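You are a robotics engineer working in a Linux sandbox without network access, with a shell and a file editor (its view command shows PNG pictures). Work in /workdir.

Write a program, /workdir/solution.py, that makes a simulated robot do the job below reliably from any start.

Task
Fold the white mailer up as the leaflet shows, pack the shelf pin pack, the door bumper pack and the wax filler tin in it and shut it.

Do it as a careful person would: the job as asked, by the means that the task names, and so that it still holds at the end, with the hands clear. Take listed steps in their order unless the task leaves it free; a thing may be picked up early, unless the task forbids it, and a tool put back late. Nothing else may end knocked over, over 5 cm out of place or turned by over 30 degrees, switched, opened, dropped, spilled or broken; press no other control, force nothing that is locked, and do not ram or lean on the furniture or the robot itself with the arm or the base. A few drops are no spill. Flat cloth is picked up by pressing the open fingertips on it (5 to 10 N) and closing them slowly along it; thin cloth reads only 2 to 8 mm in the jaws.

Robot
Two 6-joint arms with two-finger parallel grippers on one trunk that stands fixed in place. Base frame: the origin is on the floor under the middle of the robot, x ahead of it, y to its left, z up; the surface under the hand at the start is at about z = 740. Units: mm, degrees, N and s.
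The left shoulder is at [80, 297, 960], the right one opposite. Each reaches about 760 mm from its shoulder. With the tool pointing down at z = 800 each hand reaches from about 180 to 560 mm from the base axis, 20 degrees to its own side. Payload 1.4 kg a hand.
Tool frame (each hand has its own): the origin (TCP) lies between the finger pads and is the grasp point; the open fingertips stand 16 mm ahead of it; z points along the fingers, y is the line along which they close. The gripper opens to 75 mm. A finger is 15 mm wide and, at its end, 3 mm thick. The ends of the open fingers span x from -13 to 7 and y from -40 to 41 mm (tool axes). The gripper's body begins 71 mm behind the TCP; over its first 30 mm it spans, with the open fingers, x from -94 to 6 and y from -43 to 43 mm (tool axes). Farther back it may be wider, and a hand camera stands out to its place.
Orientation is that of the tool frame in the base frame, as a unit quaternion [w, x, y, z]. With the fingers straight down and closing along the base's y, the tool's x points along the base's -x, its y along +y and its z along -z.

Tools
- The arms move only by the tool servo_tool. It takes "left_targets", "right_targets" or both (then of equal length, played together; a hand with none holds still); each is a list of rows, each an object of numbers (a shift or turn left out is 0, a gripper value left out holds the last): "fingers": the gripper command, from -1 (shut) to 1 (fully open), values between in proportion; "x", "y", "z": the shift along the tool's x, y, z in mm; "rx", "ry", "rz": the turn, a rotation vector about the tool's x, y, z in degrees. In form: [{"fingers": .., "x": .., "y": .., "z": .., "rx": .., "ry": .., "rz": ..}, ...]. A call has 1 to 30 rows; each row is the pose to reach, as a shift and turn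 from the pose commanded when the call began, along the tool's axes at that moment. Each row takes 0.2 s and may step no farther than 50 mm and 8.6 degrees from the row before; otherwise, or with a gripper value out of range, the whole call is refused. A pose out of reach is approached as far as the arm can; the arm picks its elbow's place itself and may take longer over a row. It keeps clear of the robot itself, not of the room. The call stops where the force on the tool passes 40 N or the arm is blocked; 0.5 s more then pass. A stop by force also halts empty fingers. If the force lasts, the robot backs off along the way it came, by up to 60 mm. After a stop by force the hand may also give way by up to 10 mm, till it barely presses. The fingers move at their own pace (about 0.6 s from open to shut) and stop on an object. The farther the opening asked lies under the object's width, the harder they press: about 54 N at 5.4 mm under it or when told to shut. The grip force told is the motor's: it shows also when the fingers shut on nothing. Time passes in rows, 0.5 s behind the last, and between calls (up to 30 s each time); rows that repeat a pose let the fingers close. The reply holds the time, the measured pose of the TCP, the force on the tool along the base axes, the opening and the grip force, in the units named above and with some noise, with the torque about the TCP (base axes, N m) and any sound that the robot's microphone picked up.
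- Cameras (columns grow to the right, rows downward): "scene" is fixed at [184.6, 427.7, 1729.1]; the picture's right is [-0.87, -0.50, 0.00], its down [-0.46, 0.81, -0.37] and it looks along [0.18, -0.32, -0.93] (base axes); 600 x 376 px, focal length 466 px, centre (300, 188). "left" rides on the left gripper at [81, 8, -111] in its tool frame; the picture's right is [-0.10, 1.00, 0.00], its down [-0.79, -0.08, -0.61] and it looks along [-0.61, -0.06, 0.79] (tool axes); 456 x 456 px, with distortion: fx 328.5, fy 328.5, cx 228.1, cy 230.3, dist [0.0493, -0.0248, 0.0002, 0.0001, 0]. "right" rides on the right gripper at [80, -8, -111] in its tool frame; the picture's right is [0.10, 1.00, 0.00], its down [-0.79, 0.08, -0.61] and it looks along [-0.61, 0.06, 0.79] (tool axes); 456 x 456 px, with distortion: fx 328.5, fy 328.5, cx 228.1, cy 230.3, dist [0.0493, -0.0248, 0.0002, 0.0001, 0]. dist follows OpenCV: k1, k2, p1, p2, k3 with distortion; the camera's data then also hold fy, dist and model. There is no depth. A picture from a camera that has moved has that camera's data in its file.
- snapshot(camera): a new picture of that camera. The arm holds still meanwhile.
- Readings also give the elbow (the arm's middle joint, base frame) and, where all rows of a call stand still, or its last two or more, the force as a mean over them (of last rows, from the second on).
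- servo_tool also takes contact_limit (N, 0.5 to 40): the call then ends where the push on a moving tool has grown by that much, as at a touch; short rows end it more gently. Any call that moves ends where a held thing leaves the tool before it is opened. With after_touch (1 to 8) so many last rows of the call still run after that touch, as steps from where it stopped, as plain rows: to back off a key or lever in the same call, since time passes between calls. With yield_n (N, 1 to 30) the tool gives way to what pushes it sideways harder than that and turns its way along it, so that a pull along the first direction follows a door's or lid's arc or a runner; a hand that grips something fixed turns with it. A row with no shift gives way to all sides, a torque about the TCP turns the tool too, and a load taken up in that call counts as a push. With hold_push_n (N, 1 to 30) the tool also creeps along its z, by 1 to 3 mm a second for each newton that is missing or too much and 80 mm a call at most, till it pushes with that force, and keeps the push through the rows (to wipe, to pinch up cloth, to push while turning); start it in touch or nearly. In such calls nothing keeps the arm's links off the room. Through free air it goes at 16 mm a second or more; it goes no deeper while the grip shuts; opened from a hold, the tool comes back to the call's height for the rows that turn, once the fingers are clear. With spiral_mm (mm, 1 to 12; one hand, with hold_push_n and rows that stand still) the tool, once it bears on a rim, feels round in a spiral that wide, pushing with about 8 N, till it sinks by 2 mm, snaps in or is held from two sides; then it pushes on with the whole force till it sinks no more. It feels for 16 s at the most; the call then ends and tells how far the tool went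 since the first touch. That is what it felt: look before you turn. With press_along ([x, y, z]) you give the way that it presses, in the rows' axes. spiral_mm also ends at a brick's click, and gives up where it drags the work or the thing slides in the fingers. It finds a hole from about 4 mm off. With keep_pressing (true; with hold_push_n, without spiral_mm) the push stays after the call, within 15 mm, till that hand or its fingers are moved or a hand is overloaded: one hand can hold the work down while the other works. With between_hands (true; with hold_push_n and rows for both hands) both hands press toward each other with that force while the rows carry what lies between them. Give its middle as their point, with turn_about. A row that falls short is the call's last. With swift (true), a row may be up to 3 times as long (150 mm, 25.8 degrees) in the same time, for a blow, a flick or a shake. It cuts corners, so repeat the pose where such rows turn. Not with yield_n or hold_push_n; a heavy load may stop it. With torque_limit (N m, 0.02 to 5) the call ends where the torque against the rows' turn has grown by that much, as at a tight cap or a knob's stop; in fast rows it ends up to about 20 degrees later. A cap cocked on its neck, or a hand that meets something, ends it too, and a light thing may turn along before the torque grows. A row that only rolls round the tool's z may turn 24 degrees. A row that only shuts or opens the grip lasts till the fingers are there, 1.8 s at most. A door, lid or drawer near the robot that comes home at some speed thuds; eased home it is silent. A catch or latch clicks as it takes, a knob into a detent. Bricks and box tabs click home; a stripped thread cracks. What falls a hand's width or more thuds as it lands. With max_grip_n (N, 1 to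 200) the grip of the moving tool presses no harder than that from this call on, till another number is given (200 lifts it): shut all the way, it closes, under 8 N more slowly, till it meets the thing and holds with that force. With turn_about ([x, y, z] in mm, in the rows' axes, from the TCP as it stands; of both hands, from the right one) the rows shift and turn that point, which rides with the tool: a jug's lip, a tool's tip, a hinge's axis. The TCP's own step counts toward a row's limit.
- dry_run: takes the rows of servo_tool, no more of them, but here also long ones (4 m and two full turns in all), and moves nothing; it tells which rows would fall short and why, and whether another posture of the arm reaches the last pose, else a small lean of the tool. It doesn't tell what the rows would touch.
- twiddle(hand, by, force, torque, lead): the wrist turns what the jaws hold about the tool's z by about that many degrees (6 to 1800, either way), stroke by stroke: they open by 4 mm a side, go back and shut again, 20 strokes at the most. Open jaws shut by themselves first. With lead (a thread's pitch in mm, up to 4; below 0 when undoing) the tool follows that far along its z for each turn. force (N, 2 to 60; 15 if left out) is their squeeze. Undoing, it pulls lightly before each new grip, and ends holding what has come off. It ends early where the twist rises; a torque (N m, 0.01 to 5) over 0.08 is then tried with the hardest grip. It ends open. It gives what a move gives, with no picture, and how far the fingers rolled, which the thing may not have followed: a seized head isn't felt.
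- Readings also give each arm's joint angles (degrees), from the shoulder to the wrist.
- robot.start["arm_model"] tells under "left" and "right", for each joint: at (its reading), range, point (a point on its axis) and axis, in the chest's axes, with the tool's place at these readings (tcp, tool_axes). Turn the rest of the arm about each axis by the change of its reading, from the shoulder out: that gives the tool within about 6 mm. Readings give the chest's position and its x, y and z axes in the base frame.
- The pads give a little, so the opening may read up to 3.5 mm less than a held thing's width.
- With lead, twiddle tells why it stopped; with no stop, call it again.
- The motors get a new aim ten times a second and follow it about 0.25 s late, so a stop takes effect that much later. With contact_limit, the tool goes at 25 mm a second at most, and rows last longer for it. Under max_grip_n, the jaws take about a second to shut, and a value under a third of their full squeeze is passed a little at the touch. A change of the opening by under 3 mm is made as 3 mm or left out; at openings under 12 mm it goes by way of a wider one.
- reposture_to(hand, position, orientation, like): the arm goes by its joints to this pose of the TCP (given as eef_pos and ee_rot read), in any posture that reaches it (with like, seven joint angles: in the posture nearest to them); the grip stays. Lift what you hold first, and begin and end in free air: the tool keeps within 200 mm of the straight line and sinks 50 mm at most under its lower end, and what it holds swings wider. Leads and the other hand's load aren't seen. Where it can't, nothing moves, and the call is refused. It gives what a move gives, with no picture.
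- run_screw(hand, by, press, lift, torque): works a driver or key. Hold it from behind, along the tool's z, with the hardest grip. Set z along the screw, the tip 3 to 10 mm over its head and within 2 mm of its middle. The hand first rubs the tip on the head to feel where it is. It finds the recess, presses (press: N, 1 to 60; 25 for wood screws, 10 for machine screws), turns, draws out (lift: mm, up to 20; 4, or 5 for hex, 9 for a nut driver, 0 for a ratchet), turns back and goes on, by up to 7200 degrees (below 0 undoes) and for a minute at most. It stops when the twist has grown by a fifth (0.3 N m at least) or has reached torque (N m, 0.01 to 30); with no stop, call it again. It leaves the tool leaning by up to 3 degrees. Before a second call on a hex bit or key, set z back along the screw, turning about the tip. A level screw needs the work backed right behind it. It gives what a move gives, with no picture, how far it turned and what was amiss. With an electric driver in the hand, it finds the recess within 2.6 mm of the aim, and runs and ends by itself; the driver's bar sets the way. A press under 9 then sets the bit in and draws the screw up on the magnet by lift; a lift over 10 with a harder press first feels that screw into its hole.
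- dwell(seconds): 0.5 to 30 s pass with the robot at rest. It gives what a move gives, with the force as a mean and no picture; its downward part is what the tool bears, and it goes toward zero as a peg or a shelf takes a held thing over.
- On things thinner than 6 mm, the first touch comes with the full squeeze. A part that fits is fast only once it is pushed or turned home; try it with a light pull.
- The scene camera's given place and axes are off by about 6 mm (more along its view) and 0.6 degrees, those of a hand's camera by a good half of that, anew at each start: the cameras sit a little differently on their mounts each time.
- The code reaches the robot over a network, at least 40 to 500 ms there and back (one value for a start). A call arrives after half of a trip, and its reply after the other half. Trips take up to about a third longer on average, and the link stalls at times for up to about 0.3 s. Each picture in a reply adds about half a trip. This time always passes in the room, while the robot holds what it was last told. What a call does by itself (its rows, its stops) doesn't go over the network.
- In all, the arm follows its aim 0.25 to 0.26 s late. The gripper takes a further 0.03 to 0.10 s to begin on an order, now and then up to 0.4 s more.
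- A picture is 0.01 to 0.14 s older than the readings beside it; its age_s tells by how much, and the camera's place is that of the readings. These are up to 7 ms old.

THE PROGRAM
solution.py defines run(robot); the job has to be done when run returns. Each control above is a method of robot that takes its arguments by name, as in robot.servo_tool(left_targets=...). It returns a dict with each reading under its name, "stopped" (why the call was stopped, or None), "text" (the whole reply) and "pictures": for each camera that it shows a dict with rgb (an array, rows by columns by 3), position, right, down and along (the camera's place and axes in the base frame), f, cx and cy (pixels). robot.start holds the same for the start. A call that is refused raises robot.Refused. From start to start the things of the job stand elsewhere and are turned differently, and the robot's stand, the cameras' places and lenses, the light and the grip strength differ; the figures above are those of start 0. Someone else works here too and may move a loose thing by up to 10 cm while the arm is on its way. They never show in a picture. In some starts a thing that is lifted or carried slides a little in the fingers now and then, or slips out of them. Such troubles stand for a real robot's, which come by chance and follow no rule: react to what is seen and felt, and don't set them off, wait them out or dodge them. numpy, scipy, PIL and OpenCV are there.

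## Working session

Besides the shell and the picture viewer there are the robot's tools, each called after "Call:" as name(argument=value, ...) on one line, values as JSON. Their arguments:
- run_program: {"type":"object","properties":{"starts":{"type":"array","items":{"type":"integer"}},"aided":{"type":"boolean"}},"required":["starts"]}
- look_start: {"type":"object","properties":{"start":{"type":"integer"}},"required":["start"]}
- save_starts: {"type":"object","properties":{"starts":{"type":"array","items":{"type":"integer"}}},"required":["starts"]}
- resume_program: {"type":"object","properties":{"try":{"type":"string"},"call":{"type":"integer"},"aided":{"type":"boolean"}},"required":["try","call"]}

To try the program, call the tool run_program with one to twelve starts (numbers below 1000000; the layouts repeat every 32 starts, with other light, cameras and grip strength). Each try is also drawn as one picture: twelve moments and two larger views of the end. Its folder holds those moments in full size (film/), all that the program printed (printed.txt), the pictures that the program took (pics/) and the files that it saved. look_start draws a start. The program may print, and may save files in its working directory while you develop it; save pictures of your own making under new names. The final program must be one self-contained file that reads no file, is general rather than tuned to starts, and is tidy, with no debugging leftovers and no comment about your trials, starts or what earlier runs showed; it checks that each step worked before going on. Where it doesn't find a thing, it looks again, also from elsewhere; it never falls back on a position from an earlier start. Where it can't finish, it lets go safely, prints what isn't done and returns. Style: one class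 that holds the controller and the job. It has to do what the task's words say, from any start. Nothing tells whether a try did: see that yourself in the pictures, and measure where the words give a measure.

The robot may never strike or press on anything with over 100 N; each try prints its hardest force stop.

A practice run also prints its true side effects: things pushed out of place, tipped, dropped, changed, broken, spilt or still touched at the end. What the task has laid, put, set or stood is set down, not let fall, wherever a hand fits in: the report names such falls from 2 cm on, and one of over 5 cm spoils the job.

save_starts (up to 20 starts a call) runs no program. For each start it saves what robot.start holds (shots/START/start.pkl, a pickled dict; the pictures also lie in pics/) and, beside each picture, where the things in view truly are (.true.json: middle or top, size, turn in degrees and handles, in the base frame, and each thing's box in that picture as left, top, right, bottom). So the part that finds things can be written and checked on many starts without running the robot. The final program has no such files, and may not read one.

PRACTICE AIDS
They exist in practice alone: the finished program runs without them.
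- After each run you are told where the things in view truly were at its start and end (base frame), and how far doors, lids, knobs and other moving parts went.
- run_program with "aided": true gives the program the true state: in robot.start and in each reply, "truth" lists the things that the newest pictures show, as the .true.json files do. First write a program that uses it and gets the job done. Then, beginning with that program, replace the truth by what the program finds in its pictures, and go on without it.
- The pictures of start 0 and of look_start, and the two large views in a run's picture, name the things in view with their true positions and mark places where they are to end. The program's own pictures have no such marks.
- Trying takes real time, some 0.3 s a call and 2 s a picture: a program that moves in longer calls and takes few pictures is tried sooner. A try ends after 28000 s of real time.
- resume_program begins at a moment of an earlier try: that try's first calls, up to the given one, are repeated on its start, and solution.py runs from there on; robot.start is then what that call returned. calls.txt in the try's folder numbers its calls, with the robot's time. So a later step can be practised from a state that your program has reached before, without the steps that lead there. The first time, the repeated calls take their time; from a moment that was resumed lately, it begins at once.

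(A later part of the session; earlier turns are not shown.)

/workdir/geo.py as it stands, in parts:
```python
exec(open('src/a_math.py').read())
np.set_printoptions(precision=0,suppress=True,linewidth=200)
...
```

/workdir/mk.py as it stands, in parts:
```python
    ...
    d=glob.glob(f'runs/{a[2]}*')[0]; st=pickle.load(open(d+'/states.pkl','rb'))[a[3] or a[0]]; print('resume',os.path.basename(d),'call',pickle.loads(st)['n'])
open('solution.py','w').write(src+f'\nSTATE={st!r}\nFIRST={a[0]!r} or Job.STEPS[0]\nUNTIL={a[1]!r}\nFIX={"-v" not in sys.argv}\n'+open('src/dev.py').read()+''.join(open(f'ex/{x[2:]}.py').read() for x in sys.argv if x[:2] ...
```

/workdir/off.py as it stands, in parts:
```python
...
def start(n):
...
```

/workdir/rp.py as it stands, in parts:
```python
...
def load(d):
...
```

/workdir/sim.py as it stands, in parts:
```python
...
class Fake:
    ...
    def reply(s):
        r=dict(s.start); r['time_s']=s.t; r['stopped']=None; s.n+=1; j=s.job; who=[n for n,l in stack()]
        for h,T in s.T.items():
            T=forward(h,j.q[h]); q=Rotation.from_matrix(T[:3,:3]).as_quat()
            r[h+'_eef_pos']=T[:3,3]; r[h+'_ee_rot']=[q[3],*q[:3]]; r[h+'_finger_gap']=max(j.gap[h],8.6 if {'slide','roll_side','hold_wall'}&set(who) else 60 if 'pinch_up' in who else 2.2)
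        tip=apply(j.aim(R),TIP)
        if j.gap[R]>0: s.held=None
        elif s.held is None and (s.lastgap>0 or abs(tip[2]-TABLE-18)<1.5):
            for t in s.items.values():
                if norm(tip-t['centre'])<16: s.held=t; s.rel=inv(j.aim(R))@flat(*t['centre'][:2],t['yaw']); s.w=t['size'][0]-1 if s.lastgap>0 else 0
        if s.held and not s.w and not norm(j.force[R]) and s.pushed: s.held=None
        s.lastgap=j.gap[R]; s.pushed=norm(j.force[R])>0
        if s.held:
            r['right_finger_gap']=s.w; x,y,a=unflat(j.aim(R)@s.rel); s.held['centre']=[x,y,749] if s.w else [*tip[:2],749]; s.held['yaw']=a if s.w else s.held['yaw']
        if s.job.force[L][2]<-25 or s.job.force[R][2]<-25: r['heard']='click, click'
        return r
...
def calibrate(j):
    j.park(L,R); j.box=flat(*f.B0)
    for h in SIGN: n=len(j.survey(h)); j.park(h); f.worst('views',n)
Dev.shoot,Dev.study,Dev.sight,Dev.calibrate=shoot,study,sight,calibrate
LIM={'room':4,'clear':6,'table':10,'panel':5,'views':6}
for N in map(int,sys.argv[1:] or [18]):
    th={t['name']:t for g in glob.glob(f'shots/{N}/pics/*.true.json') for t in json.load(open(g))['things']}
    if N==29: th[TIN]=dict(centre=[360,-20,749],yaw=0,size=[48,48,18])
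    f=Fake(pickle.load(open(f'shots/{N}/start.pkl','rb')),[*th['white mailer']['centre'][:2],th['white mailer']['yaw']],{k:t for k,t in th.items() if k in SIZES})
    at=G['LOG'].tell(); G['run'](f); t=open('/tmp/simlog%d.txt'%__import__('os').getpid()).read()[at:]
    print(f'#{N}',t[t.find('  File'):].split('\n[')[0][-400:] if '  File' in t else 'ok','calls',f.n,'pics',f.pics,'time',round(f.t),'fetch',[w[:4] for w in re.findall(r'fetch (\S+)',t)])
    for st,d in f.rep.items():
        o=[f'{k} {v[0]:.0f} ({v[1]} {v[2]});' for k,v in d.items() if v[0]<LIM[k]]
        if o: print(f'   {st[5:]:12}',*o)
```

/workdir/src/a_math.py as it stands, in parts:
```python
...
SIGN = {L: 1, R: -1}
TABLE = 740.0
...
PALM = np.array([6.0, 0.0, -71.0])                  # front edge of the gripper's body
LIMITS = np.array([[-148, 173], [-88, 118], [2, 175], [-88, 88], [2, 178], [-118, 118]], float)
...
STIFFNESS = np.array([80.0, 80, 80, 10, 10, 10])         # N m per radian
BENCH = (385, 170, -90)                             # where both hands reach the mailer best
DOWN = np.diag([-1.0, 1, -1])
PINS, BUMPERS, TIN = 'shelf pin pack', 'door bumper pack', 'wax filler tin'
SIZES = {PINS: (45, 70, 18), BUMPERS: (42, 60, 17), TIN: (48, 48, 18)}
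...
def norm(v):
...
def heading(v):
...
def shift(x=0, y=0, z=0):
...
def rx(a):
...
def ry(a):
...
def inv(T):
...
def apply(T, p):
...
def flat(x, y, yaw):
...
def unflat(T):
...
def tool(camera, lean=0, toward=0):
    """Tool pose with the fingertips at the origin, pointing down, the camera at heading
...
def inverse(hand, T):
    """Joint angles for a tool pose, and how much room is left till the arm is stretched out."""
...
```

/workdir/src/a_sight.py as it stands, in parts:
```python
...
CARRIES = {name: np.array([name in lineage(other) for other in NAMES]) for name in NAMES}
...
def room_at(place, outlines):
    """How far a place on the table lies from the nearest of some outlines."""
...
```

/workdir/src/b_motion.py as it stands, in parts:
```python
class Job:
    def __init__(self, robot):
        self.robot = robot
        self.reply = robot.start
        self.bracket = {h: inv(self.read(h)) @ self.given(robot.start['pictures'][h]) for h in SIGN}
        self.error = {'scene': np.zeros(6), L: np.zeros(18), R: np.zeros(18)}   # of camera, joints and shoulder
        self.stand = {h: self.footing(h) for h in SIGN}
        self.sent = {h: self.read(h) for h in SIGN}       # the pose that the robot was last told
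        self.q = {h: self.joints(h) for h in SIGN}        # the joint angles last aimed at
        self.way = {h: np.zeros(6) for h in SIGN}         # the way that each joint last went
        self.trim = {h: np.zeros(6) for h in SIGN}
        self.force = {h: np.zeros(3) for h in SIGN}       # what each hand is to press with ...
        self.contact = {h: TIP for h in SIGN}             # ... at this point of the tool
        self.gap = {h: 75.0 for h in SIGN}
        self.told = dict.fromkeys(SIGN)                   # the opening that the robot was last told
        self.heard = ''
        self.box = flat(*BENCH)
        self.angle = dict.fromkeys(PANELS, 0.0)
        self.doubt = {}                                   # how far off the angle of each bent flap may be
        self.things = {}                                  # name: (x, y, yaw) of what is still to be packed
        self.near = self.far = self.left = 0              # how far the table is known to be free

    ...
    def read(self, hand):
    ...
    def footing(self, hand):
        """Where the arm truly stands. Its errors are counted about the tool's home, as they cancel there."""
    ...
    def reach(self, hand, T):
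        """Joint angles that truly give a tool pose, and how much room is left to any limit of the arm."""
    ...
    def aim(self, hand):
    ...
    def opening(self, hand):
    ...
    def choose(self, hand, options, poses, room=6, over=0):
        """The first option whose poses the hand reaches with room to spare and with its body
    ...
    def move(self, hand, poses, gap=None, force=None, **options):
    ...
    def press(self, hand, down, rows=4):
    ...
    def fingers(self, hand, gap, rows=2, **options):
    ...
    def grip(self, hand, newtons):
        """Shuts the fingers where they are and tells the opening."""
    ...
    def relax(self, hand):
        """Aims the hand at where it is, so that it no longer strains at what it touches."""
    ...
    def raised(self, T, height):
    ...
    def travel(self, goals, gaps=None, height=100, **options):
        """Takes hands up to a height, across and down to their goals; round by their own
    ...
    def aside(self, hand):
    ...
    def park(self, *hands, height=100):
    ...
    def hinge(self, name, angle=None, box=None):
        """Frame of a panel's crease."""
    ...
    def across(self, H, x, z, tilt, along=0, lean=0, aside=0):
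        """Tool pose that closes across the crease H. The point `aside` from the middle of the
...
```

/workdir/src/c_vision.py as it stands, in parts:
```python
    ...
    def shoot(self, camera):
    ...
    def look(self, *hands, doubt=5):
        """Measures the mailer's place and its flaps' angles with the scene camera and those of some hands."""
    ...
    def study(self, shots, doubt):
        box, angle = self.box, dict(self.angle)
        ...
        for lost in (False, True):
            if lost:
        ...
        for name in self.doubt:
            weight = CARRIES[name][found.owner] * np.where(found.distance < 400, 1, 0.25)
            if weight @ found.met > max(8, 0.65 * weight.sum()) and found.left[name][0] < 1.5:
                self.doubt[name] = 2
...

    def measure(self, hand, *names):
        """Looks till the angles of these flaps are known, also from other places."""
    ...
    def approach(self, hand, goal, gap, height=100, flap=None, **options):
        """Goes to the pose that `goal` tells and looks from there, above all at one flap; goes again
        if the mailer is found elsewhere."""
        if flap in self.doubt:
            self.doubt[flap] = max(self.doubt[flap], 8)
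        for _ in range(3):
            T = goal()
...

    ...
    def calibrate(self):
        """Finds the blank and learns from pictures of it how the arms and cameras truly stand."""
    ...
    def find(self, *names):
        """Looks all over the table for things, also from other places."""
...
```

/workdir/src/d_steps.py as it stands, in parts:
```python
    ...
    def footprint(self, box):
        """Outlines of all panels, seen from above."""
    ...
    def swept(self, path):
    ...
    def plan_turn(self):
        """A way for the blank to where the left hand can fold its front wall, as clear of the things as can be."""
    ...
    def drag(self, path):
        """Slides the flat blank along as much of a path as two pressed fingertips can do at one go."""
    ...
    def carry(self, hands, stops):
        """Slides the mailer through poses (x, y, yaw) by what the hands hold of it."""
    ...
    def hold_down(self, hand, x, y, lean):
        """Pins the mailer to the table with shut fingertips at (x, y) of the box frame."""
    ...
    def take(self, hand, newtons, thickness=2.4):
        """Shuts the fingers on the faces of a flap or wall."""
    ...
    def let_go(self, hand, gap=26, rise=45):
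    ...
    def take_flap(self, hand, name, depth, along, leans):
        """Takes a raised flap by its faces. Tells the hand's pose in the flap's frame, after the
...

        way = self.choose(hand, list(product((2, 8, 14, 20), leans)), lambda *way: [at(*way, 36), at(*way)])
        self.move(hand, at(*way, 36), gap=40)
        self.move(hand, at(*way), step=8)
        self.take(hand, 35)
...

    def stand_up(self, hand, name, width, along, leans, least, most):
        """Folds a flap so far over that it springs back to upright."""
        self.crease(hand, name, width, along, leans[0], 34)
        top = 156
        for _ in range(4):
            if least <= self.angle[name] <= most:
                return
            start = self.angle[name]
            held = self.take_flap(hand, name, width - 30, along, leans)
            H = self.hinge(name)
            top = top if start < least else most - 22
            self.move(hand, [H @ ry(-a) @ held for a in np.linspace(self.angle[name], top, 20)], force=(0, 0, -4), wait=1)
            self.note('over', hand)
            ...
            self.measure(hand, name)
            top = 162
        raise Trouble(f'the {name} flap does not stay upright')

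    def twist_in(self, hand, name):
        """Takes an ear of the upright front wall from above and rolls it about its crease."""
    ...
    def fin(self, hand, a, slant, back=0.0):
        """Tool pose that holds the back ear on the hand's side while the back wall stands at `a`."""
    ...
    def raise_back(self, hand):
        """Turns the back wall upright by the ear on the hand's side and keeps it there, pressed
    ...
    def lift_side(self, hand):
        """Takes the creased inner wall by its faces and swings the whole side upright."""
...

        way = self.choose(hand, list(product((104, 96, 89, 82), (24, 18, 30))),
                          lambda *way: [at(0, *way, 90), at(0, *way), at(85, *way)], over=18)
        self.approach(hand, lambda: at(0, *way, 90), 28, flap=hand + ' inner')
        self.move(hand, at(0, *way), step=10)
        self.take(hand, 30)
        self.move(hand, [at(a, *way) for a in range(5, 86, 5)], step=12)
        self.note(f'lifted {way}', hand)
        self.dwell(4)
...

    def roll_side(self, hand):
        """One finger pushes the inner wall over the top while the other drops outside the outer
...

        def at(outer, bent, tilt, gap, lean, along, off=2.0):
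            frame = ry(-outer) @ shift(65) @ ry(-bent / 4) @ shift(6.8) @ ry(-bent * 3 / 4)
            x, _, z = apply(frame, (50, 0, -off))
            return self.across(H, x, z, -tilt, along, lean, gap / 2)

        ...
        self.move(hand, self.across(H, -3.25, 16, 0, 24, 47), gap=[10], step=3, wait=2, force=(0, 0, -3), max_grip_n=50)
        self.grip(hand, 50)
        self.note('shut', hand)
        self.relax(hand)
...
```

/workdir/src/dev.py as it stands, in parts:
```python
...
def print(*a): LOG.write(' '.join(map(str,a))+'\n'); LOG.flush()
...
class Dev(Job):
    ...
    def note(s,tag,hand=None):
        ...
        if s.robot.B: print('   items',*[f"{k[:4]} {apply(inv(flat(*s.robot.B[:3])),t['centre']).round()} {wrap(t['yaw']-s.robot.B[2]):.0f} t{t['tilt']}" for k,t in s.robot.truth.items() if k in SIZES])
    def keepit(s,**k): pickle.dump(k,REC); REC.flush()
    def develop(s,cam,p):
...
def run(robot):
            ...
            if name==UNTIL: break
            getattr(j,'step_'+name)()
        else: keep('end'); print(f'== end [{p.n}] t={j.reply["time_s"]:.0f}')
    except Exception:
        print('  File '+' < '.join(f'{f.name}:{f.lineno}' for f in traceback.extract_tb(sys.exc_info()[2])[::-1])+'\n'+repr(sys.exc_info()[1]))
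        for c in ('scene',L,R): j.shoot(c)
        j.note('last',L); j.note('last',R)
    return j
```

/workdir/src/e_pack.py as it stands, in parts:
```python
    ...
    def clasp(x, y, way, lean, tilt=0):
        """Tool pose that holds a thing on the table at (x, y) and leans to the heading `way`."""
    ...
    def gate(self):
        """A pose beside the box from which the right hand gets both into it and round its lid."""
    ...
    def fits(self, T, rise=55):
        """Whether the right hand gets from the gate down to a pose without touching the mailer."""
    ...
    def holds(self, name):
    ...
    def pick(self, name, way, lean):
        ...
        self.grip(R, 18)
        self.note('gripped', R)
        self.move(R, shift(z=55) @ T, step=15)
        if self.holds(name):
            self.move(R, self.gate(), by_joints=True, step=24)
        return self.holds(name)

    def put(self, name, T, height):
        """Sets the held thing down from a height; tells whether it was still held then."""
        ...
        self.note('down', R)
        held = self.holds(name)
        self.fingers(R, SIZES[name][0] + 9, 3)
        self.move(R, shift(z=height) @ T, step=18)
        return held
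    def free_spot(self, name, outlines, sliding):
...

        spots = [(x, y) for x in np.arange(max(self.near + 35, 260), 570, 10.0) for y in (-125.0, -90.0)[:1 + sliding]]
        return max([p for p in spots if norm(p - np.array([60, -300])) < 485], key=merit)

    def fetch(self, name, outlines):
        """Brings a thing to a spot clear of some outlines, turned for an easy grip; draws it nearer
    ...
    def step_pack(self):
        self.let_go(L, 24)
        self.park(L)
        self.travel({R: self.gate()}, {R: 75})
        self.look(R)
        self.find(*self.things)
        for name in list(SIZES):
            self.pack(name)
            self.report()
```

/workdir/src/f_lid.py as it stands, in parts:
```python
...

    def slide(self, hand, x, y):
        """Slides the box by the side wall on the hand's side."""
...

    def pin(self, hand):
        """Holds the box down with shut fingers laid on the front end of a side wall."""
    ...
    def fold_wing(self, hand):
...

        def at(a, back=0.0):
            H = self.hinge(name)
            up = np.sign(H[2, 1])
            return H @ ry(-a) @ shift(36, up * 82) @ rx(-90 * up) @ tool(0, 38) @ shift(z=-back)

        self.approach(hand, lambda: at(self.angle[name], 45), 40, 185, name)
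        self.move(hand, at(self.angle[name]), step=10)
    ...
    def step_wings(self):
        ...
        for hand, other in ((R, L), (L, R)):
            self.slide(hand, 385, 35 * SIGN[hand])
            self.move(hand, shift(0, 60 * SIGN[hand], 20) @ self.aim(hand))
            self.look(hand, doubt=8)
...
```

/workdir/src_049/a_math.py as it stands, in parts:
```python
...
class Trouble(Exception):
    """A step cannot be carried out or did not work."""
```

```bash
cd /workdir && cp -r src src_052 && cat > /tmp/lay2.py <<'EOF'
import sys; sys.path.insert(0,'/workdir')
from off import *
for n in range(32):
    j,st,th=start(n)
    m=th['white mailer']; B=flat(*m['centre'][:2],m['yaw']); c=np.vstack(j.footprint(B))
    it=[th[k]['centre'][:2] for k in SIZES if k in th]
    oth={k:(np.round(t.get('centre',t.get('top',[0,0]))[:2]).astype(int).tolist()) for k,t in th.items() if k not in SIZES and not k.startswith('white')}
    print(n,'box',np.round(unflat(B)).astype(int),'x',c[:,0].min().round(),c[:,0].max().round(),'y',c[:,1].min().round(),c[:,1].max().round(),'items',[[round(a) for a in p] for p in it], list(oth.values())[:2] if n else oth)
EOF
python3 /tmp/lay2.py; grep -n -A22 '== left_roll' runs/051_start61/log.txt | cut -c1-150
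```

```text
0 box [386 249 -96] x 251.0 693.0 y 18.0 480.0 items [[338, -136], [306, 1], [428, -44]] {'black liner': [400, -185]}
1 box [377 117 -64] x 214.0 675.0 y -111.0 345.0 items [[639, -49], [555, -133], [351, -133]] []
2 box [385 131 -88] x 256.0 690.0 y -97.0 359.0 items [[647, -148], [521, -132], [406, -170]] [[450, -280], [335, -350]]
3 box [333 212 -89] x 206.0 637.0 y -15.0 439.0 items [[434, -118], [235, -15], [268, -110]] []
4 box [ 451  244 -112] x 293.0 753.0 y 13.0 475.0 items [[502, -16], [634, -28], [381, -123]] [[370, -461], [385, -300]]
5 box [ 416  228 -142] x 203.0 659.0 y -50.0 411.0 items [[336, -6], [561, -108], [290, -115]] [[270, -395], [455, -495]]
6 box [397 219 -47] x 202.0 662.0 y 15.0 473.0 items [[405, -57], [619, -42], [307, -12]] [[400, -185]]
7 box [521 139  40] x 275.0 730.0 y -49.0 412.0 items [[424, -130], [589, -86], [267, -66]] [[450, -230], [335, -300]]
8 box [546  96  24] x 316.0 776.0 y -65.0 396.0 items [[578, -115], [357, -129], [366, -211]] [[500, -330], [463, -400]]
9 box [476 113 -71] x 321.0 781.0 y -119.0 345.0 items [[548, -201], [669, -42], [645, -194]] [[550, -285], [435, -400]]
10 box [398  58 -95] x 265.0 705.0 y -172.0 288.0 items [[619, -182], [500, -169], [375, -257]] [[500, -380], [385, -450]]
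11 box [ 381  138 -106] x 231.0 688.0 y -95.0 371.0 items [[522, -171], [425, -126], [296, -186]] [[400, -285]]
12 box [421 178 -62] x 257.0 717.0 y -48.0 404.0 items [[484, -104], [611, -32], [359, -113]] [[450, -230]]
13 box [445 102 -90] x 319.0 748.0 y -124.0 328.0 items [[454, -191], [672, -137], [756, -98]] []
14 box [ 416  202 -109] x 261.0 721.0 y -30.0 434.0 items [[367, -90], [626, -73], [469, -40]] [[320, -461], [335, -300]]
15 box [ 466  229 -132] x 273.0 734.0 y -22.0 435.0 items [[570, -86], [680, -159], [383, -91]] [[370, -395]]
16 box [425 143 -45] x 225.0 685.0 y -57.0 403.0 items [[467, -141], [654, -86], [633, -196]] [[320, -445], [505, -545]]
17 box [451 139 -70] x 295.0 755.0 y -93.0 371.0 items [[515, -158], [647, -22], [412, -134]] [[370, -561], [385, -400]]
18 box [444 116 -90] x 318.0 747.0 y -110.0 342.0 items [[561, -162], [611, -77], [370, -177]] [[500, -235]]
19 box [ 418   91 -116] x 255.0 716.0 y -137.0 319.0 items [[673, -225], [581, -214], [438, -181]] [[500, -330]]
20 box [ 349  124 -113] x 190.0 650.0 y -106.0 354.0 items [[578, -256], [556, -160], [365, -166]] [[400, -330], [363, -400]]
21 box [446 241 -79] x 303.0 754.0 y 8.0 474.0 items [[372, -35], [633, 1], [584, -85]] [[370, -345], [385, -250]]
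22 box [ 391  195 -118] x 227.0 687.0 y -31.0 421.0 items [[437, -78], [349, -131], [672, -63]] [[450, -235]]
23 box [324 100 -94] x 192.0 630.0 y -130.0 330.0 items [[340, -174], [541, -128], [458, -142]] [[400, -235]]
24 box [ 401  188 -149] x 178.0 631.0 y -103.0 356.0 items [[498, -143], [499, -223], [347, -154]] []
25 box [471 123 -71] x 316.0 776.0 y -109.0 355.0 items [[579, -210], [691, -38], [398, -149]] []
26 box [433 180 -92] x 304.0 738.0 y -48.0 408.0 items [[597, -18], [563, -112], [439, -119]] [[420, -395]]
27 box [443 181  18] x 210.0 676.0 y 28.0 487.0 items [[458, -64], [559, -52], [337, -95]] [[320, -445], [335, -350]]
28 box [383  93 -84] x 248.0 690.0 y -138.0 324.0 items [[497, -212], [647, -149], [355, -234]] [[450, -380]]
29 box [ 462  302 -123] x 292.0 750.0 y 68.0 522.0 items [[681, -37], [489, 47]] [[370, -345], [385, -250]]
30 box [ 321   85 -103] x 175.0 629.0 y -148.0 318.0 items [[410, -210], [581, -145], [260, -222]] [[400, -330], [363, -400]]
31 box [365 203 -77] x 219.0 673.0 y -30.0 436.0 items [[431, -122], [585, -14], [311, -108]] [[320, -395], [505, -495]]
124:== left_roll [511] t=1011
125-[513] look roll_side 0.70 e[ 2.6 -0.3  0.1] lo=41(+0~6)? li=29(-1~4)  back:87 lo:42 li:29
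126-[515] rolled l [-81 29 34] e[0 5 6] F[0 1 2] g28.2/2 B(411,184,-91,0) rbe:89 lfe:90 lo:90 lt:10 li:140
127-  [516] !! stopped in row 7 (left hand): the held thing left the tool; the comman 
128-  [517] !! stopped in row 2 (left hand): the held thing left the tool; the comman 
129-[519] shut l [-92 30 27] e[-2 6 9] F[1 -3 10] g8.2/46 B(413,185,-92,0) lt:58 li:122
130-[524] 12 l [-88 33 20] e[4 2 2] F[-1 -4 16] g13.2/1 lt:70 li:106
131-[525] 20 l [-90 32 20] e[1 1 1] F[-1 -3 23] g8.4/60 li:111
132-[526] 25 l [-91 30 17] e[1 -1 -2] F[0 -4 26] g8.4/59
133-[527] 29 l [-91 28 14] e[0 -3 -5] F[-1 -5 28] g8.4/59
134-[528] 32 l [-91 27 13] e[0 -5 -5] F[0 -5 30] g8.4/59
135-[529] 35 l [-91 27 13] e[0 -5 -5] F[-1 -7 31] g8.4/59
136-[530] 38 l [-92 25 12] e[0 -7 -7] F[0 -6 34] g8.4/59
137-  [531] !! stopped in row 6 (left hand): the force on the tool passed its limit a 
138-  File stream:472 < play:439 < move_both:503 < move:507 < roll_side:1248 < step_left_roll:1334 < run:1709
139-Trouble('stopped in row 6 (left hand): the force on the tool passed its limit at 41 N (the readings are from after the stop); the commanded pose i
140-[534] last l [-92 37 24] e[0 0 0] F[-1 1 3] g8.4/59 B(417,186,-92,1)
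141-[534] last r [86 43 35] e[0 0 0] F[0 2 1] g2.0/59
```

```bash
cd /workdir
python3 - <<'EOF'
import re
def sub(f,a,b,n=1):
    s=open(f).read(); assert s.count(a)>=1,(f,a); open(f,'w').write(s.replace(a,b) if n==0 else s.replace(a,b,n))
A,B,C,D,E,F=['src/'+x for x in('a_math.py','b_motion.py','c_vision.py','d_steps.py','e_pack.py','f_lid.py')]
sub(A,"BENCH = (385, 170, -90)                             # where both hands reach the mailer best\n","")
sub(B,"        self.box = flat(*BENCH)\n","        self.bench = (385, 170, -90)                      # where both hands reach the mailer best\n        self.box = flat(*self.bench)\n")
sub(B,"self.near = self.far = self.left = 0              # how far the table is known to be free",
 "self.load = None                                  # the thing in the right hand and the pose that took it\n        self.near = self.far = self.left = self.right = 0     # how far the table is known to be free")
sub(C,"            weight = CARRIES[name][found.owner] * np.where(found.distance < 400, 1, 0.25)\n",
 "            afar = 0.25 if self.doubt[name] > 4 and 'ear' not in name else 0\n            weight = CARRIES[name][found.owner] * np.where(found.distance < 400, 1, afar)\n")
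sub(C,"""        if flap in self.doubt:
            self.doubt[flap] = max(self.doubt[flap], 8)
""","""        if flap:
            self.doubt[flap] = max(self.doubt[flap], 8) if flap in self.doubt else 1
""")
sub(D,"""        self.move(hand, at(*way, 36), gap=40)
""","""        self.travel({hand: at(*way, 36)}, {hand: 40}, 70)
""")
sub(D,"""        top = 156
        for _ in range(4):
            if least <= self.angle[name] <= most:
                return
            start = self.angle[name]
            held = self.take_flap(hand, name, width - 30, along, leans)
            H = self.hinge(name)
            top = top if start < least else most - 22
""","""        peak = 154
        for _ in range(5):
            if least <= self.angle[name] <= most:
                return
            top = peak if self.angle[name] < least else most - 15
            held = self.take_flap(hand, name, width - 30, along, leans)
            H = self.hinge(name)
""")
sub(D,"""            top = 162
""","""            if top == peak:
                peak = np.clip(peak + (87 - self.angle[name]) / 0.6, 140, 166)
""")
s=open(D).read()
i=s.index("        self.grip(hand, 50)\n        self.note('shut', hand)")
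s=s[:i]+'''        for lean in (0, 2, 2, -6):
            if lean and hand == L:
                crease = self.hinge('back')
                self.move(R, crease @ ry(lean) @ inv(crease) @ self.aim(R), wait=2)
            if self.latch(hand):
                break
        else:
            raise Trouble(f'the {hand} side does not click into its slots')
        for part, angle in (('outer', 90), ('top', 80), ('inner', 100), ('front ear', 90), ('back ear', 90)):
            self.angle[f'{hand} {part}'] = angle
            self.doubt.pop(f'{hand} {part}', None)

    def latch(self, hand):
        """Presses a rolled side down with the palm, the jaws guiding its walls; tells whether it clicks."""
        def bear(newtons):
            self.move(hand, T, force=self.box[:3, :3] @ (0, newtons / 5, -newtons), wait=5)
            self.note(newtons, hand)

        self.heard = ''
        self.grip(hand, 50)
        self.note('shut', hand)
        self.relax(hand)
        self.relax(hand)
        self.fingers(hand, 15)
        self.contact[hand] = PALM
        T = shift(z=TABLE + 72 - apply(self.aim(hand), PALM)[2]) @ self.aim(hand)
        self.move(hand, T, wait=2)
        bear(12)
        for _ in range(3):
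            self.fingers(hand, 9.8, rows=6, max_grip_n=12)
            self.note('jaws', hand)
            if self.opening(hand) < 10.4 and self.reply[hand + '_grip_force'] < 8:
                break
            self.fingers(hand, 15, rows=4)
        for newtons in (18, 23, 27, 30, 33, 36):
            if 'click' not in self.heard and norm(self.reply[hand + '_force']) < 32:
                bear(newtons)
        self.press(hand, 8, 4)
        return 'click' in self.heard

    def take_wall(self, hand):
        """Takes the finished side wall on the hand's side from above."""
        def at(rise=0.0):
            return self.across(self.hinge(hand + ' outer'), -3.4, 44 + rise, 0, -14, 26)

        self.approach(hand, lambda: at(40), 36)
        self.move(hand, at(), step=10)
        self.take(hand, 40, 8.6)

    # ---------------------------------------------------------------- the steps

    def step_calibrate(self):
        self.calibrate()
        corners = np.vstack(self.footprint(self.box))
        self.near, self.far, self.left = corners[:, 0].min(), max(corners[:, 0].max(), 685), max(corners[:, 1].max(), 340)
        self.bench = (385, np.clip(self.left - 200, 170, 205), -90)
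        self.find(*SIZES)
        self.right = min(np.median([y for _, y, _ in self.things.values()]), self.bench[1] - 285)

    def to_bench(self):
        return [(400, self.bench[1] + 30, -50), self.bench]

    def step_clear(self):
        """Puts aside the things that lie where the blank is to go."""
        for _ in range(8):
            route = self.plan_turn()
            now, turning = self.footprint(self.box), self.swept(route)
            later = self.swept(self.route(route[-1], self.to_bench()))
            in_way = [name for name, place in self.things.items()
                      if room_at(place, later) < 44 or room_at(place, turning) < min(44, room_at(place, now) - 4)]
            if not in_way:
                return
            self.fetch(in_way[0], now + turning + later)
        raise Trouble('there is no room to fold the blank')

    def step_turn(self):
        """Turns the blank till its front wall lies to the right, where the left hand can fold it."""
        for _ in range(8):
            route = self.plan_turn()
            if (abs(unflat(inv(self.box) @ route[-1])) < (20, 30, 10)).all():
                return self.park(R)
            self.drag(route)
        raise Trouble('the blank does not turn')

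    def step_front(self):
        self.stand_up(L, 'front', 64.3, -35, (0, 6, 12, 18), 84.5, 90)

    def step_carry(self):
        """Slides the blank by its front wall to where both hands reach it."""
        for _ in range(4):
            off = unflat(inv(flat(*self.bench)) @ self.box)
            if (abs(off) < (10, 12, 4)).all():
                return
            self.take_flap(L, 'front', 34, -35, (0, 6, 12, 18))
            self.carry([L], self.to_bench()[int(off[2] < 45):])
            self.let_go(L)
            self.doubt['front'] = 6
            self.look(L, doubt=8)
        raise Trouble('the blank does not get to its place')

    def step_front_ears(self):
        self.hold_down(R, 200, 25, 38)
        for name in (R + ' front ear', L + ' front ear'):
            for _ in range(3):
                if self.angle[name] < 75:
                    self.twist_in(L, name)
            if self.angle[name] < 75:
                raise Trouble(f'the {name} does not stay in')

    def step_crease_sides(self):
        self.park(R)
        for side in (R, L):
            self.crease(L, side + ' inner', 65, 33, 10, 15)

    def step_back_ears(self):
        for side in (R, L):
            self.stand_up(L, side + ' back ear', 55.9, 34, (16, 22), 78, 97)

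    def step_left_side(self):
        """Raises the back wall, hands it over to the right hand and rolls the left side round both ears."""
        self.hold_down(R, 128, -25, 42)
        self.raise_back(L)
        self.press(L, 5)
        self.approach(R, lambda: self.fin(R, 90, 44, 50), 34)
        self.move(R, self.fin(R, 90, 44), step=8)
        self.take(R, 50)
        self.contact[R] = apply(inv(self.aim(R)) @ self.hinge('back'), [0, -90, 0])
        self.carry([L, R], [(412, self.box[1, 3], -90)])
        self.let_go(L)
        H = self.hinge('back')
        self.move(R, H @ ry(4) @ inv(H) @ self.aim(R), force=(0, 0, -10), wait=3)
        self.note('held', R)
        self.lift_side(L)
        self.roll_side(L)
        self.grip(L, 30)
        self.let_go(R)

    def step_right_side(self):
        if self.gap[L]:
            self.take_wall(L)
        self.lift_side(R)
        self.carry([L], [(385, 120, -90)])
        self.press(L, 10)
        self.roll_side(R)
        self.let_go(R, 24)
        self.let_go(L, 24)
        self.park(L)
'''
open(D,'w').write(s)
sub(D,"""        way = self.choose(hand, list(product((104, 96, 89, 82), (24, 18, 30))),""","""        if self.angle[hand + ' outer'] > 25:
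            return self.approach(hand, lambda: self.across(self.hinge(hand + ' outer'), 50, 135, -20, 0, 24), 50, 135)
        way = self.choose(hand, list(product((104, 96, 89, 82), (24, 18, 30))),""")
sub(D,"""        self.move(hand, at(0, *way), step=10)
        self.take(hand, 30)
""","""        self.move(hand, at(0, *way), step=10)
        self.take(hand, 30)
        self.bent(hand + ' outer', 20, 2)
""")
sub(D,"""        def at(outer, bent, tilt, gap, lean, along, off=2.0):
            frame =""","""        def at(outer, bent, tilt, gap, lean, along, off=2.0):
            bent = max(bent, bend)
            frame =""")
# packing
sub(E,"""        spots = [(x, y) for x in np.arange(max(self.near + 35, 260), 570, 10.0) for y in (-125.0, -90.0)[:1 + sliding]]
        return max([p for p in spots if norm(p - np.array([60, -300])) < 485], key=merit)
""","""        spots = product(np.arange(max(self.near + 35, 260), 570, 10.0), np.arange(max(self.right, -180), -60, 10.0))
        for spot in sorted(spots, key=merit, reverse=True):
            if all(self.fits(self.clasp(*spot, heading((60, -300) - np.array(spot)), lean)) for lean in (18, 30)):
                return spot
        raise Trouble(f'there is no room for the {name}')
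""")
sub(E,"""        self.note('gripped', R)
        self.move(R, shift(z=55) @ T, step=15)
""","""        self.note('gripped', R)
        self.load = (name, T)
        self.move(R, shift(z=55) @ T, step=15)
""")
sub(E,"""        held = self.holds(name)
        self.fingers(R, SIZES[name][0] + 9, 3)
""","""        held, self.load = self.holds(name), None
        self.fingers(R, SIZES[name][0] + 9, 3)
""")
sub(E,"""        self.let_go(L, 24)
        self.park(L)
        self.travel({R: self.gate()}, {R: 75})
""","""        self.travel({R: self.gate()}, {R: 75})
""")
sub(E,"        for name in list(SIZES):\n","        for name in [name for name in SIZES if name in self.things]:\n")
s=open(F).read()
i=s.index("    def slide(self"); k=s.index("    def pin(self")
s='\n'+s[:i]+s[k:]
s=s.replace("""            self.slide(hand, 385, 35 * SIGN[hand])
""","""            if self.angle[hand + ' wing'] >= 84:
                continue
            self.take_wall(hand)
            self.carry([hand], [(385, {L: 35, R: -18}[hand], -90)])
            self.let_go(hand, 30, 40)
""")
i=s.index("    STEPS = ")
s=s[:i]+'''    # ---------------------------------------------------------------- the job

    def withdraw(self):
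        """Sets down or lets go of what the hands hold and takes them aside."""
        for hand in SIGN:
            with suppress(Trouble):
                self.relax(hand)
        if self.load and self.gap[R] == 0 and self.holds(self.load[0]):
            with suppress(Trouble):
                self.move(R, [self.raised(self.aim(R), 100), self.gate()], by_joints=True, step=24)
                self.put(*self.load, 55)
        self.load = None
        for hand in SIGN:
            if norm((self.aim(hand) - self.aside(hand))[:3, 3]) > 20:
                with suppress(Trouble):
                    self.let_go(hand, min(75, self.opening(hand) + 22))
                with suppress(Trouble):
                    self.move(hand, self.raised(self.aim(hand), 120))
                self.travel({hand: self.aside(hand)}, height=0)

    def recover(self):
        """Finds out anew how the mailer and the things lie."""
        self.withdraw()
        if self.things:
            self.doubt = dict.fromkeys(self.doubt, 16)
            self.look(doubt=12)
            with suppress(Trouble):
                self.measure(L if self.box[1, 3] > 0 else R, *self.doubt)
            self.find(*self.things)

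    def attempt(self, step):
        """Carries out a step, anew if it meets with trouble."""
        for tries in range(1, 4):
            try:
                if tries > 1:
                    self.recover()
                return step()
            except Trouble as trouble:
                self.troubled(trouble)
                if tries == 3:
                    raise

    STEPS = ['calibrate', 'clear', 'turn', 'front', 'carry', 'front_ears', 'crease_sides', 'back_ears', 'left_side', 'right_side', 'pack', 'wings', 'tuck', 'lid']
'''
s=s.replace("        if self.things:\n            self.doubt = dict","        if self.left:\n            self.doubt = dict").replace("            self.find(*self.things)\n\n    def attempt","            if self.things:\n                self.find(*self.things)\n\n    def attempt")
open(F,'w').write(s)
V='src/dev.py'
sub(V,"            getattr(j,'step_'+name)()\n","            j.attempt(getattr(j,'step_'+name))\n")
sub(V,"    def keepit(","""    def troubled(s,t):
        print(f'  [{s.robot.n}] TROUBLE',str(t)[:110],'@',' '.join(f'{f.name}:{f.lineno}' for f in traceback.extract_tb(t.__traceback__)[::-1] if f.name not in('stream','play','move','move_both','attempt','<listcomp>')))
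        for c in ('scene',L,R): s.shoot(c)
        s.note('then',L); s.note('then',R)
    def keepit(""")
sub(V,"""        for c in ('scene',L,R): j.shoot(c)
        j.note('last',L); j.note('last',R)
""","")
EOF
sed -i "s/{'slide','roll_side','hold_wall'}/{'take_wall','roll_side'}/" sim.py
python3 - <<'EOF'
s=open('/workdir/sim.py').read()
s=s.replace("r[h+'_eef_pos']=T[:3,3];","r[h+'_grip_force']=0; r[h+'_eef_pos']=T[:3,3];")
s=s.replace("print(f'#{N}',t[t.find","print(f'#{N}',*[l[:150] for l in t.split('\\n') if 'TROUBLE' in l][:1],t[t.find")
s=s.replace("'fetch',[w[:4] for w in re.findall(r'fetch (\\S+)',t)])","'y',round(f.job.bench[1]),'fetch',[(w[:4],*[round(float(v)) for v in re.findall(r'-?\\d+\\.\\d+',p)]) for w,p in re.findall(r'fetch (\\S+) .*? to (.*?) by',t.replace('float64',''))])")
open('/workdir/sim.py','w').write(s)
EOF
python3 mk.py && time python3 sim.py 21 18
```

```text
#21   [341] TROUBLE the right hand cannot reach [432. -60. 903.] @ solve:407 fold_wing:1564 step_wings:1585   File solve:407 < move_both:499 < move:510 < fold_wing:1564 < step_wings:1585 < attempt:1696 < run:1791
Trouble('the right hand cannot reach [432. -60. 903.]')
 calls 391 pics 147 time 821 y 205 fetch [('shel', 368, -80), ('door', 378, -80)]
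   back_ears    table 9 (stand_up:1131 );
   left_side    panel -0 (roll_side:1236 l left inner body);
   right_side   panel -0 (roll_side:1236 r right inner body);
   wings        panel 2 (pin:1546 l left top finger);
#18   [324] TROUBLE the right hand cannot reach [432. -60. 903.] @ solve:407 fold_wing:1564 step_wings:1585   File solve:407 < move_both:499 < move:510 < fold_wing:1564 < step_wings:1585 < attempt:1696 < run:1791
Trouble('the right hand cannot reach [432. -60. 903.]')
 calls 374 pics 142 time 784 y 170 fetch []
   back_ears    table 9 (stand_up:1131 );
   left_side    panel -0 (roll_side:1236 l left inner body);
   right_side   panel -0 (roll_side:1236 r right inner body);
   wings        panel 2 (pin:1546 l left top finger);
real	0m12.631s
user	0m12.757s
sys	0m0.055s
```

```bash
cd /workdir && grep -c "def latch" src/d_steps.py && grep -c "def withdraw" src/f_lid.py && cat > /tmp/w.py <<'EOF'
import sys; sys.path.insert(0,'/workdir')
from off import *
j=start(18)[0]; j.angle.update(back=88)
for x in (385,375,365,355):
  for y in (-35,-25,-18,-10,0):
    o=[]
    for lean in (38,42,46):
      j.box=flat(x,y,-90)
      def at(a,back=0.0):
        H=j.hinge('right wing'); up=np.sign(H[2,1])
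        return H @ ry(-a) @ shift(36, up * 82) @ rx(-90 * up) @ tool(0, lean) @ shift(z=-back)
      r=[j.reach(R,at(a,b))[1] for a,b in [(0,45),(92,45)]+[(a,0) for a in range(0,154,9)]]
      o.append(f'{min(r):.0f}@{np.argmin(r)}')
    print(x,y,o)
EOF
python3 /tmp/w.py
```

```text
1
1
385 -35 ['2@19', '-1@19', '-4@19']
385 -25 ['-1@19', '-3@19', '-6@19']
385 -18 ['-2@19', '-5@19', '-9@19']
385 -10 ['-5@19', '-8@19', '-12@19']
385 0 ['-8@19', '-12@19', '-16@19']
375 -35 ['3@19', '0@19', '-3@19']
375 -25 ['1@19', '-2@19', '-5@19']
375 -18 ['-1@19', '-4@19', '-7@19']
375 -10 ['-3@19', '-6@19', '-10@19']
375 0 ['-6@19', '-10@19', '-14@19']
365 -35 ['4@19', '1@19', '-2@19']
365 -25 ['2@19', '-1@19', '-4@19']
365 -18 ['-0@19', '-3@19', '-6@19']
365 -10 ['-2@19', '-5@19', '-9@19']
365 0 ['-5@19', '-8@19', '-12@19']
355 -35 ['4@19', '2@19', '-1@19']
355 -25 ['2@19', '-0@19', '-4@19']
355 -18 ['1@19', '-2@19', '-6@19']
355 -10 ['-1@19', '-4@19', '-8@19']
355 0 ['-3@19', '-7@19', '-11@19']
```

```bash
cd /workdir && cat > /tmp/w.py <<'EOF'
import sys; sys.path.insert(0,'/workdir')
from off import *
j=start(18)[0]; j.angle.update(back=88)
for x,y,yaw in [(385,-15,-90),(385,-15,-95),(385,-15,-100),(385,-15,-105),(385,-15,-85),(385,-15,-80),(385,-15,-75),(370,-15,-80)]:
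    o=[]
    for lean in (26,30,34,38):
      j.box=flat(x,y,yaw)
      def at(a,back=0.0):
        H=j.hinge('right wing'); up=np.sign(H[2,1])
        return H @ ry(-a) @ shift(36, up * 82) @ rx(-90 * up) @ tool(0, lean) @ shift(z=-back)
      P=[(0,45),(92,45)]+[(a,0) for a in range(0,154,9)]
      r=[j.reach(R,at(a,b)) for a,b in P]; k=np.argmin([v[1] for v in r]); q=r[k][0]
      o.append(f'{r[k][1]:.0f}@{P[k][0]} j{np.argmin(np.minimum(q-LIMITS[:,0],LIMITS[:,1]-q))+1} st{inverse(R,at(*P[k]))[1]:.0f}')
    print(x,y,yaw,o)
EOF
python3 /tmp/w.py
```

```text
385 -15 -90 ['4@153 j4 st18', '2@153 j4 st17', '-1@153 j4 st16', '-3@153 j4 st14']
385 -15 -95 ['2@153 j4 st19', '-1@153 j4 st17', '-4@153 j4 st15', '-7@153 j4 st12']
385 -15 -100 ['-0@153 j4 st19', '-3@153 j4 st16', '-7@153 j4 st14', '-11@153 j4 st11']
385 -15 -105 ['-2@153 j4 st20', '-6@153 j4 st16', '-10@153 j4 st13', '-15@153 j4 st10']
385 -15 -85 ['6@153 j4 st18', '4@153 j4 st18', '3@153 j4 st17', '1@153 j4 st16']
385 -15 -80 ['5@0 j4 st17', '6@0 j4 st19', '6@0 j4 st20', '6@153 j4 st18']
385 -15 -75 ['-3@0 j4 st9', '-3@0 j4 st10', '-3@0 j4 st10', '-3@0 j4 st10']
370 -15 -80 ['8@0 j4 st24', '9@0 j4 st25', '8@153 j4 st23', '7@153 j4 st22']
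```

```bash
cd /workdir && grep -h bias runs/05[12]*/log.txt | cut -c1-140; python3 - <<'EOF'
def sub(f,a,b):
    s=open(f).read(); assert s.count(a)==1,(f,a); open(f,'w').write(s.replace(a,b))
F='/workdir/src/f_lid.py'
sub(F,"self.carry([hand], [(385, {L: 35, R: -18}[hand], -90)])","self.carry([hand], [{L: (378, 30, -95), R: (372, -12, -81)}[hand]])")
sub(F,"""        def at(a, back=0.0):
            H = self.hinge(name)
            up = np.sign(H[2, 1])
            return H @ ry(-a) @ shift(36, up * 82) @ rx(-90 * up) @ tool(0, 38) @ shift(z=-back)

""","""        def at(a, back=0.0, lean=None):
            H = self.hinge(name)
            up = np.sign(H[2, 1])
            return H @ ry(-a) @ shift(36, up * 82) @ rx(-90 * up) @ tool(0, lean or best) @ shift(z=-back)

        best, = self.choose(hand, [(38,), (34,), (30,), (26,), (42,)],
                            lambda lean: [at(self.angle[name], 45, lean), at(self.angle[name], 0, lean), at(153, 0, lean)], 4)
""")
sub('/workdir/sim.py',"    j.park(L,R); j.box=flat(*f.B0)\n","""    j.park(L,R); j.box=flat(*f.B0)
    if N>31:
        g=np.random.default_rng(N)
        for h in SIGN: j.error[h][6:12]=np.clip(g.normal(size=6),-1.9,1.9)*(.6,.5,.5,2.8,2.2,3); j.stand[h]=j.footing(h)
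""")
s=open('/workdir/sim.py').read().replace("shots/{N}/","shots/{N%32}/").replace("if N==29","if N%32==29")
s=s.replace("LIM={'room':4,'clear':6,'table':10,'panel':5,'views':6}","LIM={'room':2.5,'clear':5,'table':7,'panel':4,'views':6}")
s=s.replace("if v[0]<LIM[k]]","if v[0]<LIM[k] and not(k=='panel' and v[1].split(':')[0] in('roll_side','pin','bear','latch','follow','step_lid'))]")
s=s.replace("t[t.find('  File'):].split('\\n[')[0][-400:] if '  File' in t else 'ok'","('FAIL' if 'Trouble' in t else t[t.find('  File'):][-400:]) if '  File' in t else 'ok'")
open('/workdir/sim.py','w').write(s)
EOF
python3 mk.py && (python3 sim.py $(seq 32 47) > /tmp/s1 & python3 sim.py $(seq 48 63) > /tmp/s2; wait; cat /tmp/s1 /tmp/s2 | cut -c1-230)
```

```text
  bias [2.1 1.7 0. ] L [-0.8 -0.1  0.7 -1.1 -1.7 -0.6] R [-0.6  0.9 -0.   3.6 -3.7  1.5]
  bias [-0.7 -4.9  0. ] L [ 0.2  0.1 -0.2  4.9 -0.8 -2.5] R [ 0.3  0.4 -0.   3.5  2.2 -0.5]
  bias [-0.9 -2.8  0. ] L [-0.1  0.4  0.  -3.2 -1.7 -1.6] R [-0.2  0.8 -0.  -2.3  0.1 -0.2]
  bias [ 3.3 -2.1  0. ] L [-0.3  0.5 -0.2  0.9 -0.2  2.4] R [ 0.3  0.4  0.2 -1.5 -0.   2.1]
  bias [ 2.3 -0.5  0. ] L [ 0.  -0.   0.6 -1.6  0.1  0.2] R [ 0.2  0.4 -0.1 -0.4 -0.2 -1.2]
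  bias [ 1.2 -1.7  0. ] L [-0.5  0.3 -0.1  0.6 -1.   1.9] R [-0.3  0.6  0.3  1.4 -1.8  3.3]
  bias [2.  1.9 0. ] L [-0.8 -0.   0.6 -1.  -1.6 -0.6] R [-0.6  0.9  0.   3.6 -3.7  1.5]
  bias [-0.8 -5.   0. ] L [ 0.2  0.1 -0.2  4.9 -0.8 -2.4] R [ 0.3  0.3 -0.1  3.6  2.2 -0.5]
  bias [ 3.3 -2.2  0. ] L [-0.3  0.5 -0.3  1.  -0.2  2.3] R [ 0.3  0.3  0.3 -1.5 -0.   2. ]
  bias [ 2.3 -0.5  0. ] L [ 0.   0.   0.5 -1.6  0.1  0.2] R [ 0.2  0.4 -0.2 -0.4 -0.2 -1.2]
#32   [370] TROUBLE the right hand cannot reach [427. -49. 904.] @ solve:407 fold_wing:1566 step_wings:1587 FAIL calls 420 pics 150 time 856 y 205 fetch [('door', 516, -70), ('wax', 426, -80), ('wax', 376, -80)]
   left_side    panel -0 (carry:1038 l lid body);
#33 ok calls 381 pics 134 time 854 y 170 fetch [('shel', 480, -83)]
   wings        panel -1 (fold_wing:1566 l tuck body);
#34 ok calls 388 pics 137 time 864 y 170 fetch [('shel', 551, -68), ('shel', 371, -68)]
   left_side    panel -0 (carry:1038 l lid body);
   wings        panel -1 (fold_wing:1566 r tuck body);
#35 ok calls 380 pics 133 time 853 y 205 fetch [('door', 350, -70)]
   calibrate    views 5 (calibrate:74 );
   left_side    panel -0 (carry:1038 l lid body);
   wings        panel -1 (carry:1038 l left wing body);
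#36 ok calls 401 pics 138 time 887 y 205 fetch [('shel', 498, -70), ('door', 558, -70)]
   wings        panel -1 (carry:1038 l left wing body);
   tuck         room 2 (step_tuck:1596 l3);
#37 ok calls 396 pics 140 time 874 y 205 fetch [('shel', 380, -78)]
   front_ears   clear 4 (twist_in:1155 );
   left_side    panel -1 (carry:1038 l front cam);
   wings        panel -1 (carry:1038 l left wing body);
#38   [353] TROUBLE the door bumper pack does not get into the mailer @ pack:1528 step_pack:1535 FAIL calls 479 pics 199 time 930 y 205 fetch [('shel', 400, -80), ('wax', 300, -70), ('door', 560, -70), ('door', 550, -70), ('door',
   calibrate    views 5 (calibrate:74 );
   left_side    panel -0 (carry:1038 l lid body);
#39   [294] TROUBLE the right hand cannot reach [553. -85. 816.] @ solve:407 between:493 put:1447 fetch:1484 pack:1510 step_pack:1535 FAIL calls 336 pics 130 time 728 y 205 fetch [('door', 560, -86), ('door', 550, -86), ('door', 5
#40 ok calls 374 pics 132 time 835 y 196 fetch []
   left_side    panel -0 (carry:1038 l lid body);
   wings        panel -1 (fold_wing:1566 r tuck body);
#41   [329] TROUBLE the right hand cannot reach [ 462. -141.  944.] @ solve:407 travel:563 approach:786 fold_wing:1563 step_wings:1587 FAIL calls 373 pics 139 time 788 y 170 fetch [('door', 536, -70)]
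   left_side    panel -0 (carry:1038 l lid body);
#42 ok calls 377 pics 132 time 844 y 170 fetch []
   left_side    panel -0 (carry:1038 l lid body);
   wings        panel -1 (carry:1038 l left wing body);
#43   [137] TROUBLE the left hand cannot reach [477.  48. 824.] @ solve:407 travel:563 take_flap:1112 stand_up:1129 step_back_ears:1355 FAIL calls 145 pics 78 time 332 y 171 fetch []
   front_ears   clear 4 (twist_in:1155 );
   crease_sides room 2 (pinch_up:1074 l3);
#44 ok calls 380 pics 134 time 849 y 204 fetch [('door', 552, -64)]
   left_side    panel -0 (carry:1038 l lid body);
   wings        panel -1 (fold_wing:1566 r tuck body);
#45 ok calls 390 pics 138 time 867 y 170 fetch [('door', 564, -137), ('wax', 564, -97)]
   left_side    panel -0 (carry:1038 l lid body);
   wings        panel -1 (carry:1038 l left wing body);
#46   [357] TROUBLE the door bumper pack does not get into the mailer @ pack:1528 step_pack:1535 FAIL calls 483 pics 205 time 958 y 205 fetch [('wax', 476, -70), ('door', 566, -70), ('door', 566, -70), ('door', 566, -70), ('door',
   left_side    panel -0 (carry:1038 l lid body);
#47   [343] TROUBLE the door bumper pack does not get into the mailer @ pack:1528 step_pack:1535 FAIL calls 469 pics 199 time 919 y 205 fetch [('door', 548, -91), ('door', 538, -91), ('door', 538, -91), ('door', 538, -81), ('door'
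   left_side    panel -0 (carry:1038 l lid body);
#48 ok calls 376 pics 131 time 840 y 203 fetch []
   left_side    panel -0 (carry:1038 l lid body);
   wings        panel -1 (carry:1038 l left wing body);
#49   [346] TROUBLE the right hand cannot reach [ 462. -141.  944.] @ solve:407 travel:563 approach:786 fold_wing:1563 step_wings:1587 FAIL calls 390 pics 149 time 816 y 171 fetch [('door', 530, -64)]
   back_ears    room 2 (take_flap:1112 l3);
   left_side    panel -0 (carry:1038 l lid body);
#50   [360] TROUBLE the left hand cannot reach [457. 132. 992.] @ solve:407 travel:563 approach:786 step_tuck:1596 FAIL calls 373 pics 142 time 807 y 170 fetch []
   left_side    panel -0 (carry:1038 l lid body);
   wings        panel -1 (carry:1038 l left wing body);
#51 ok calls 386 pics 135 time 860 y 170 fetch [('shel', 550, -80)]
   left_side    panel -0 (carry:1038 l lid body);
   wings        panel -1 (carry:1038 l left wing body);
#52 ok calls 376 pics 131 time 838 y 170 fetch []
   wings        panel -1 (carry:1038 l left wing body);
#53 ok calls 395 pics 137 time 874 y 205 fetch [('shel', 368, -80), ('door', 378, -80)]
   front_ears   clear 5 (twist_in:1155 );
   wings        panel -1 (carry:1038 l left wing body);
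   lid          room 2 (step_lid:1626 l3);
#54 ok calls 406 pics 144 time 901 y 205 fetch [('shel', 492, -80), ('wax', 562, -80)]
   left_side    panel -0 (carry:1038 l lid body);
   wings        clear 1 (pin:1549 ); panel -1 (carry:1038 l left wing body);
#55 ok calls 374 pics 130 time 839 y 170 fetch []
   calibrate    views 5 (calibrate:74 );
   front_ears   clear 3 (twist_in:1155 );
   left_side    panel -0 (carry:1038 l lid body);
   wings        panel -1 (carry:1038 l left wing body);
#56 ok calls 383 pics 137 time 852 y 170 fetch []
   left_side    panel -0 (carry:1038 l lid body);
   wings        panel -1 (carry:1038 l left wing body);
#57 ok calls 382 pics 135 time 857 y 170 fetch [('door', 561, -69)]
   left_side    panel -0 (carry:1038 l lid body);
   wings        clear 5 (pin:1549 ); panel -1 (carry:1038 l left wing body);
#58   [366] TROUBLE the left hand cannot reach [430.  71. 904.] @ solve:407 fold_wing:1566 step_wings:1587 FAIL calls 416 pics 164 time 882 y 205 fetch [('shel', 359, -62)]
   left_side    panel -0 (carry:1038 l lid body);
   wings        panel -1 (fold_wing:1566 r tuck body);
#59   [340] TROUBLE the right hand cannot reach [552. -79. 816.] @ solve:407 between:493 put:1447 fetch:1484 pack:1510 step_pack:1535 FAIL calls 382 pics 147 time 804 y 205 fetch [('shel', 490, -80), ('door', 560, -70), ('door', 5
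   left_side    panel -0 (carry:1038 l lid body);
#60   [358] TROUBLE the left hand cannot reach [457. 132. 992.] @ solve:407 travel:563 approach:786 step_tuck:1596 FAIL calls 371 pics 140 time 803 y 170 fetch [('door', 563, -150)]
   back_ears    room 2 (take_flap:1112 l3);
   wings        panel -1 (carry:1038 l left wing body);
#61   [394] TROUBLE the left hand cannot reach [423.  31. 997.] @ solve:407 step_lid:1626 FAIL calls 406 pics 151 time 880 y 205 fetch [('door', 487, -70), ('wax', 357, -80), ('shel', 567, -80)]
   front_ears   clear -0 (twist_in:1155 );
   wings        room 2 (fold_wing:1566 l3); panel -1 (carry:1038 l left wing body);
   tuck         room 2 (step_tuck:1596 l3);
#62 ok calls 378 pics 131 time 842 y 170 fetch []
   wings        panel -1 (carry:1038 l left wing body);
   tuck         room 2 (step_tuck:1596 l3);
   lid          room 2 (step_lid:1626 l3);
#63 ok calls 381 pics 136 time 853 y 205 fetch []
   calibrate    views 5 (calibrate:74 );
   wings        panel -1 (carry:1038 l left wing body);
```

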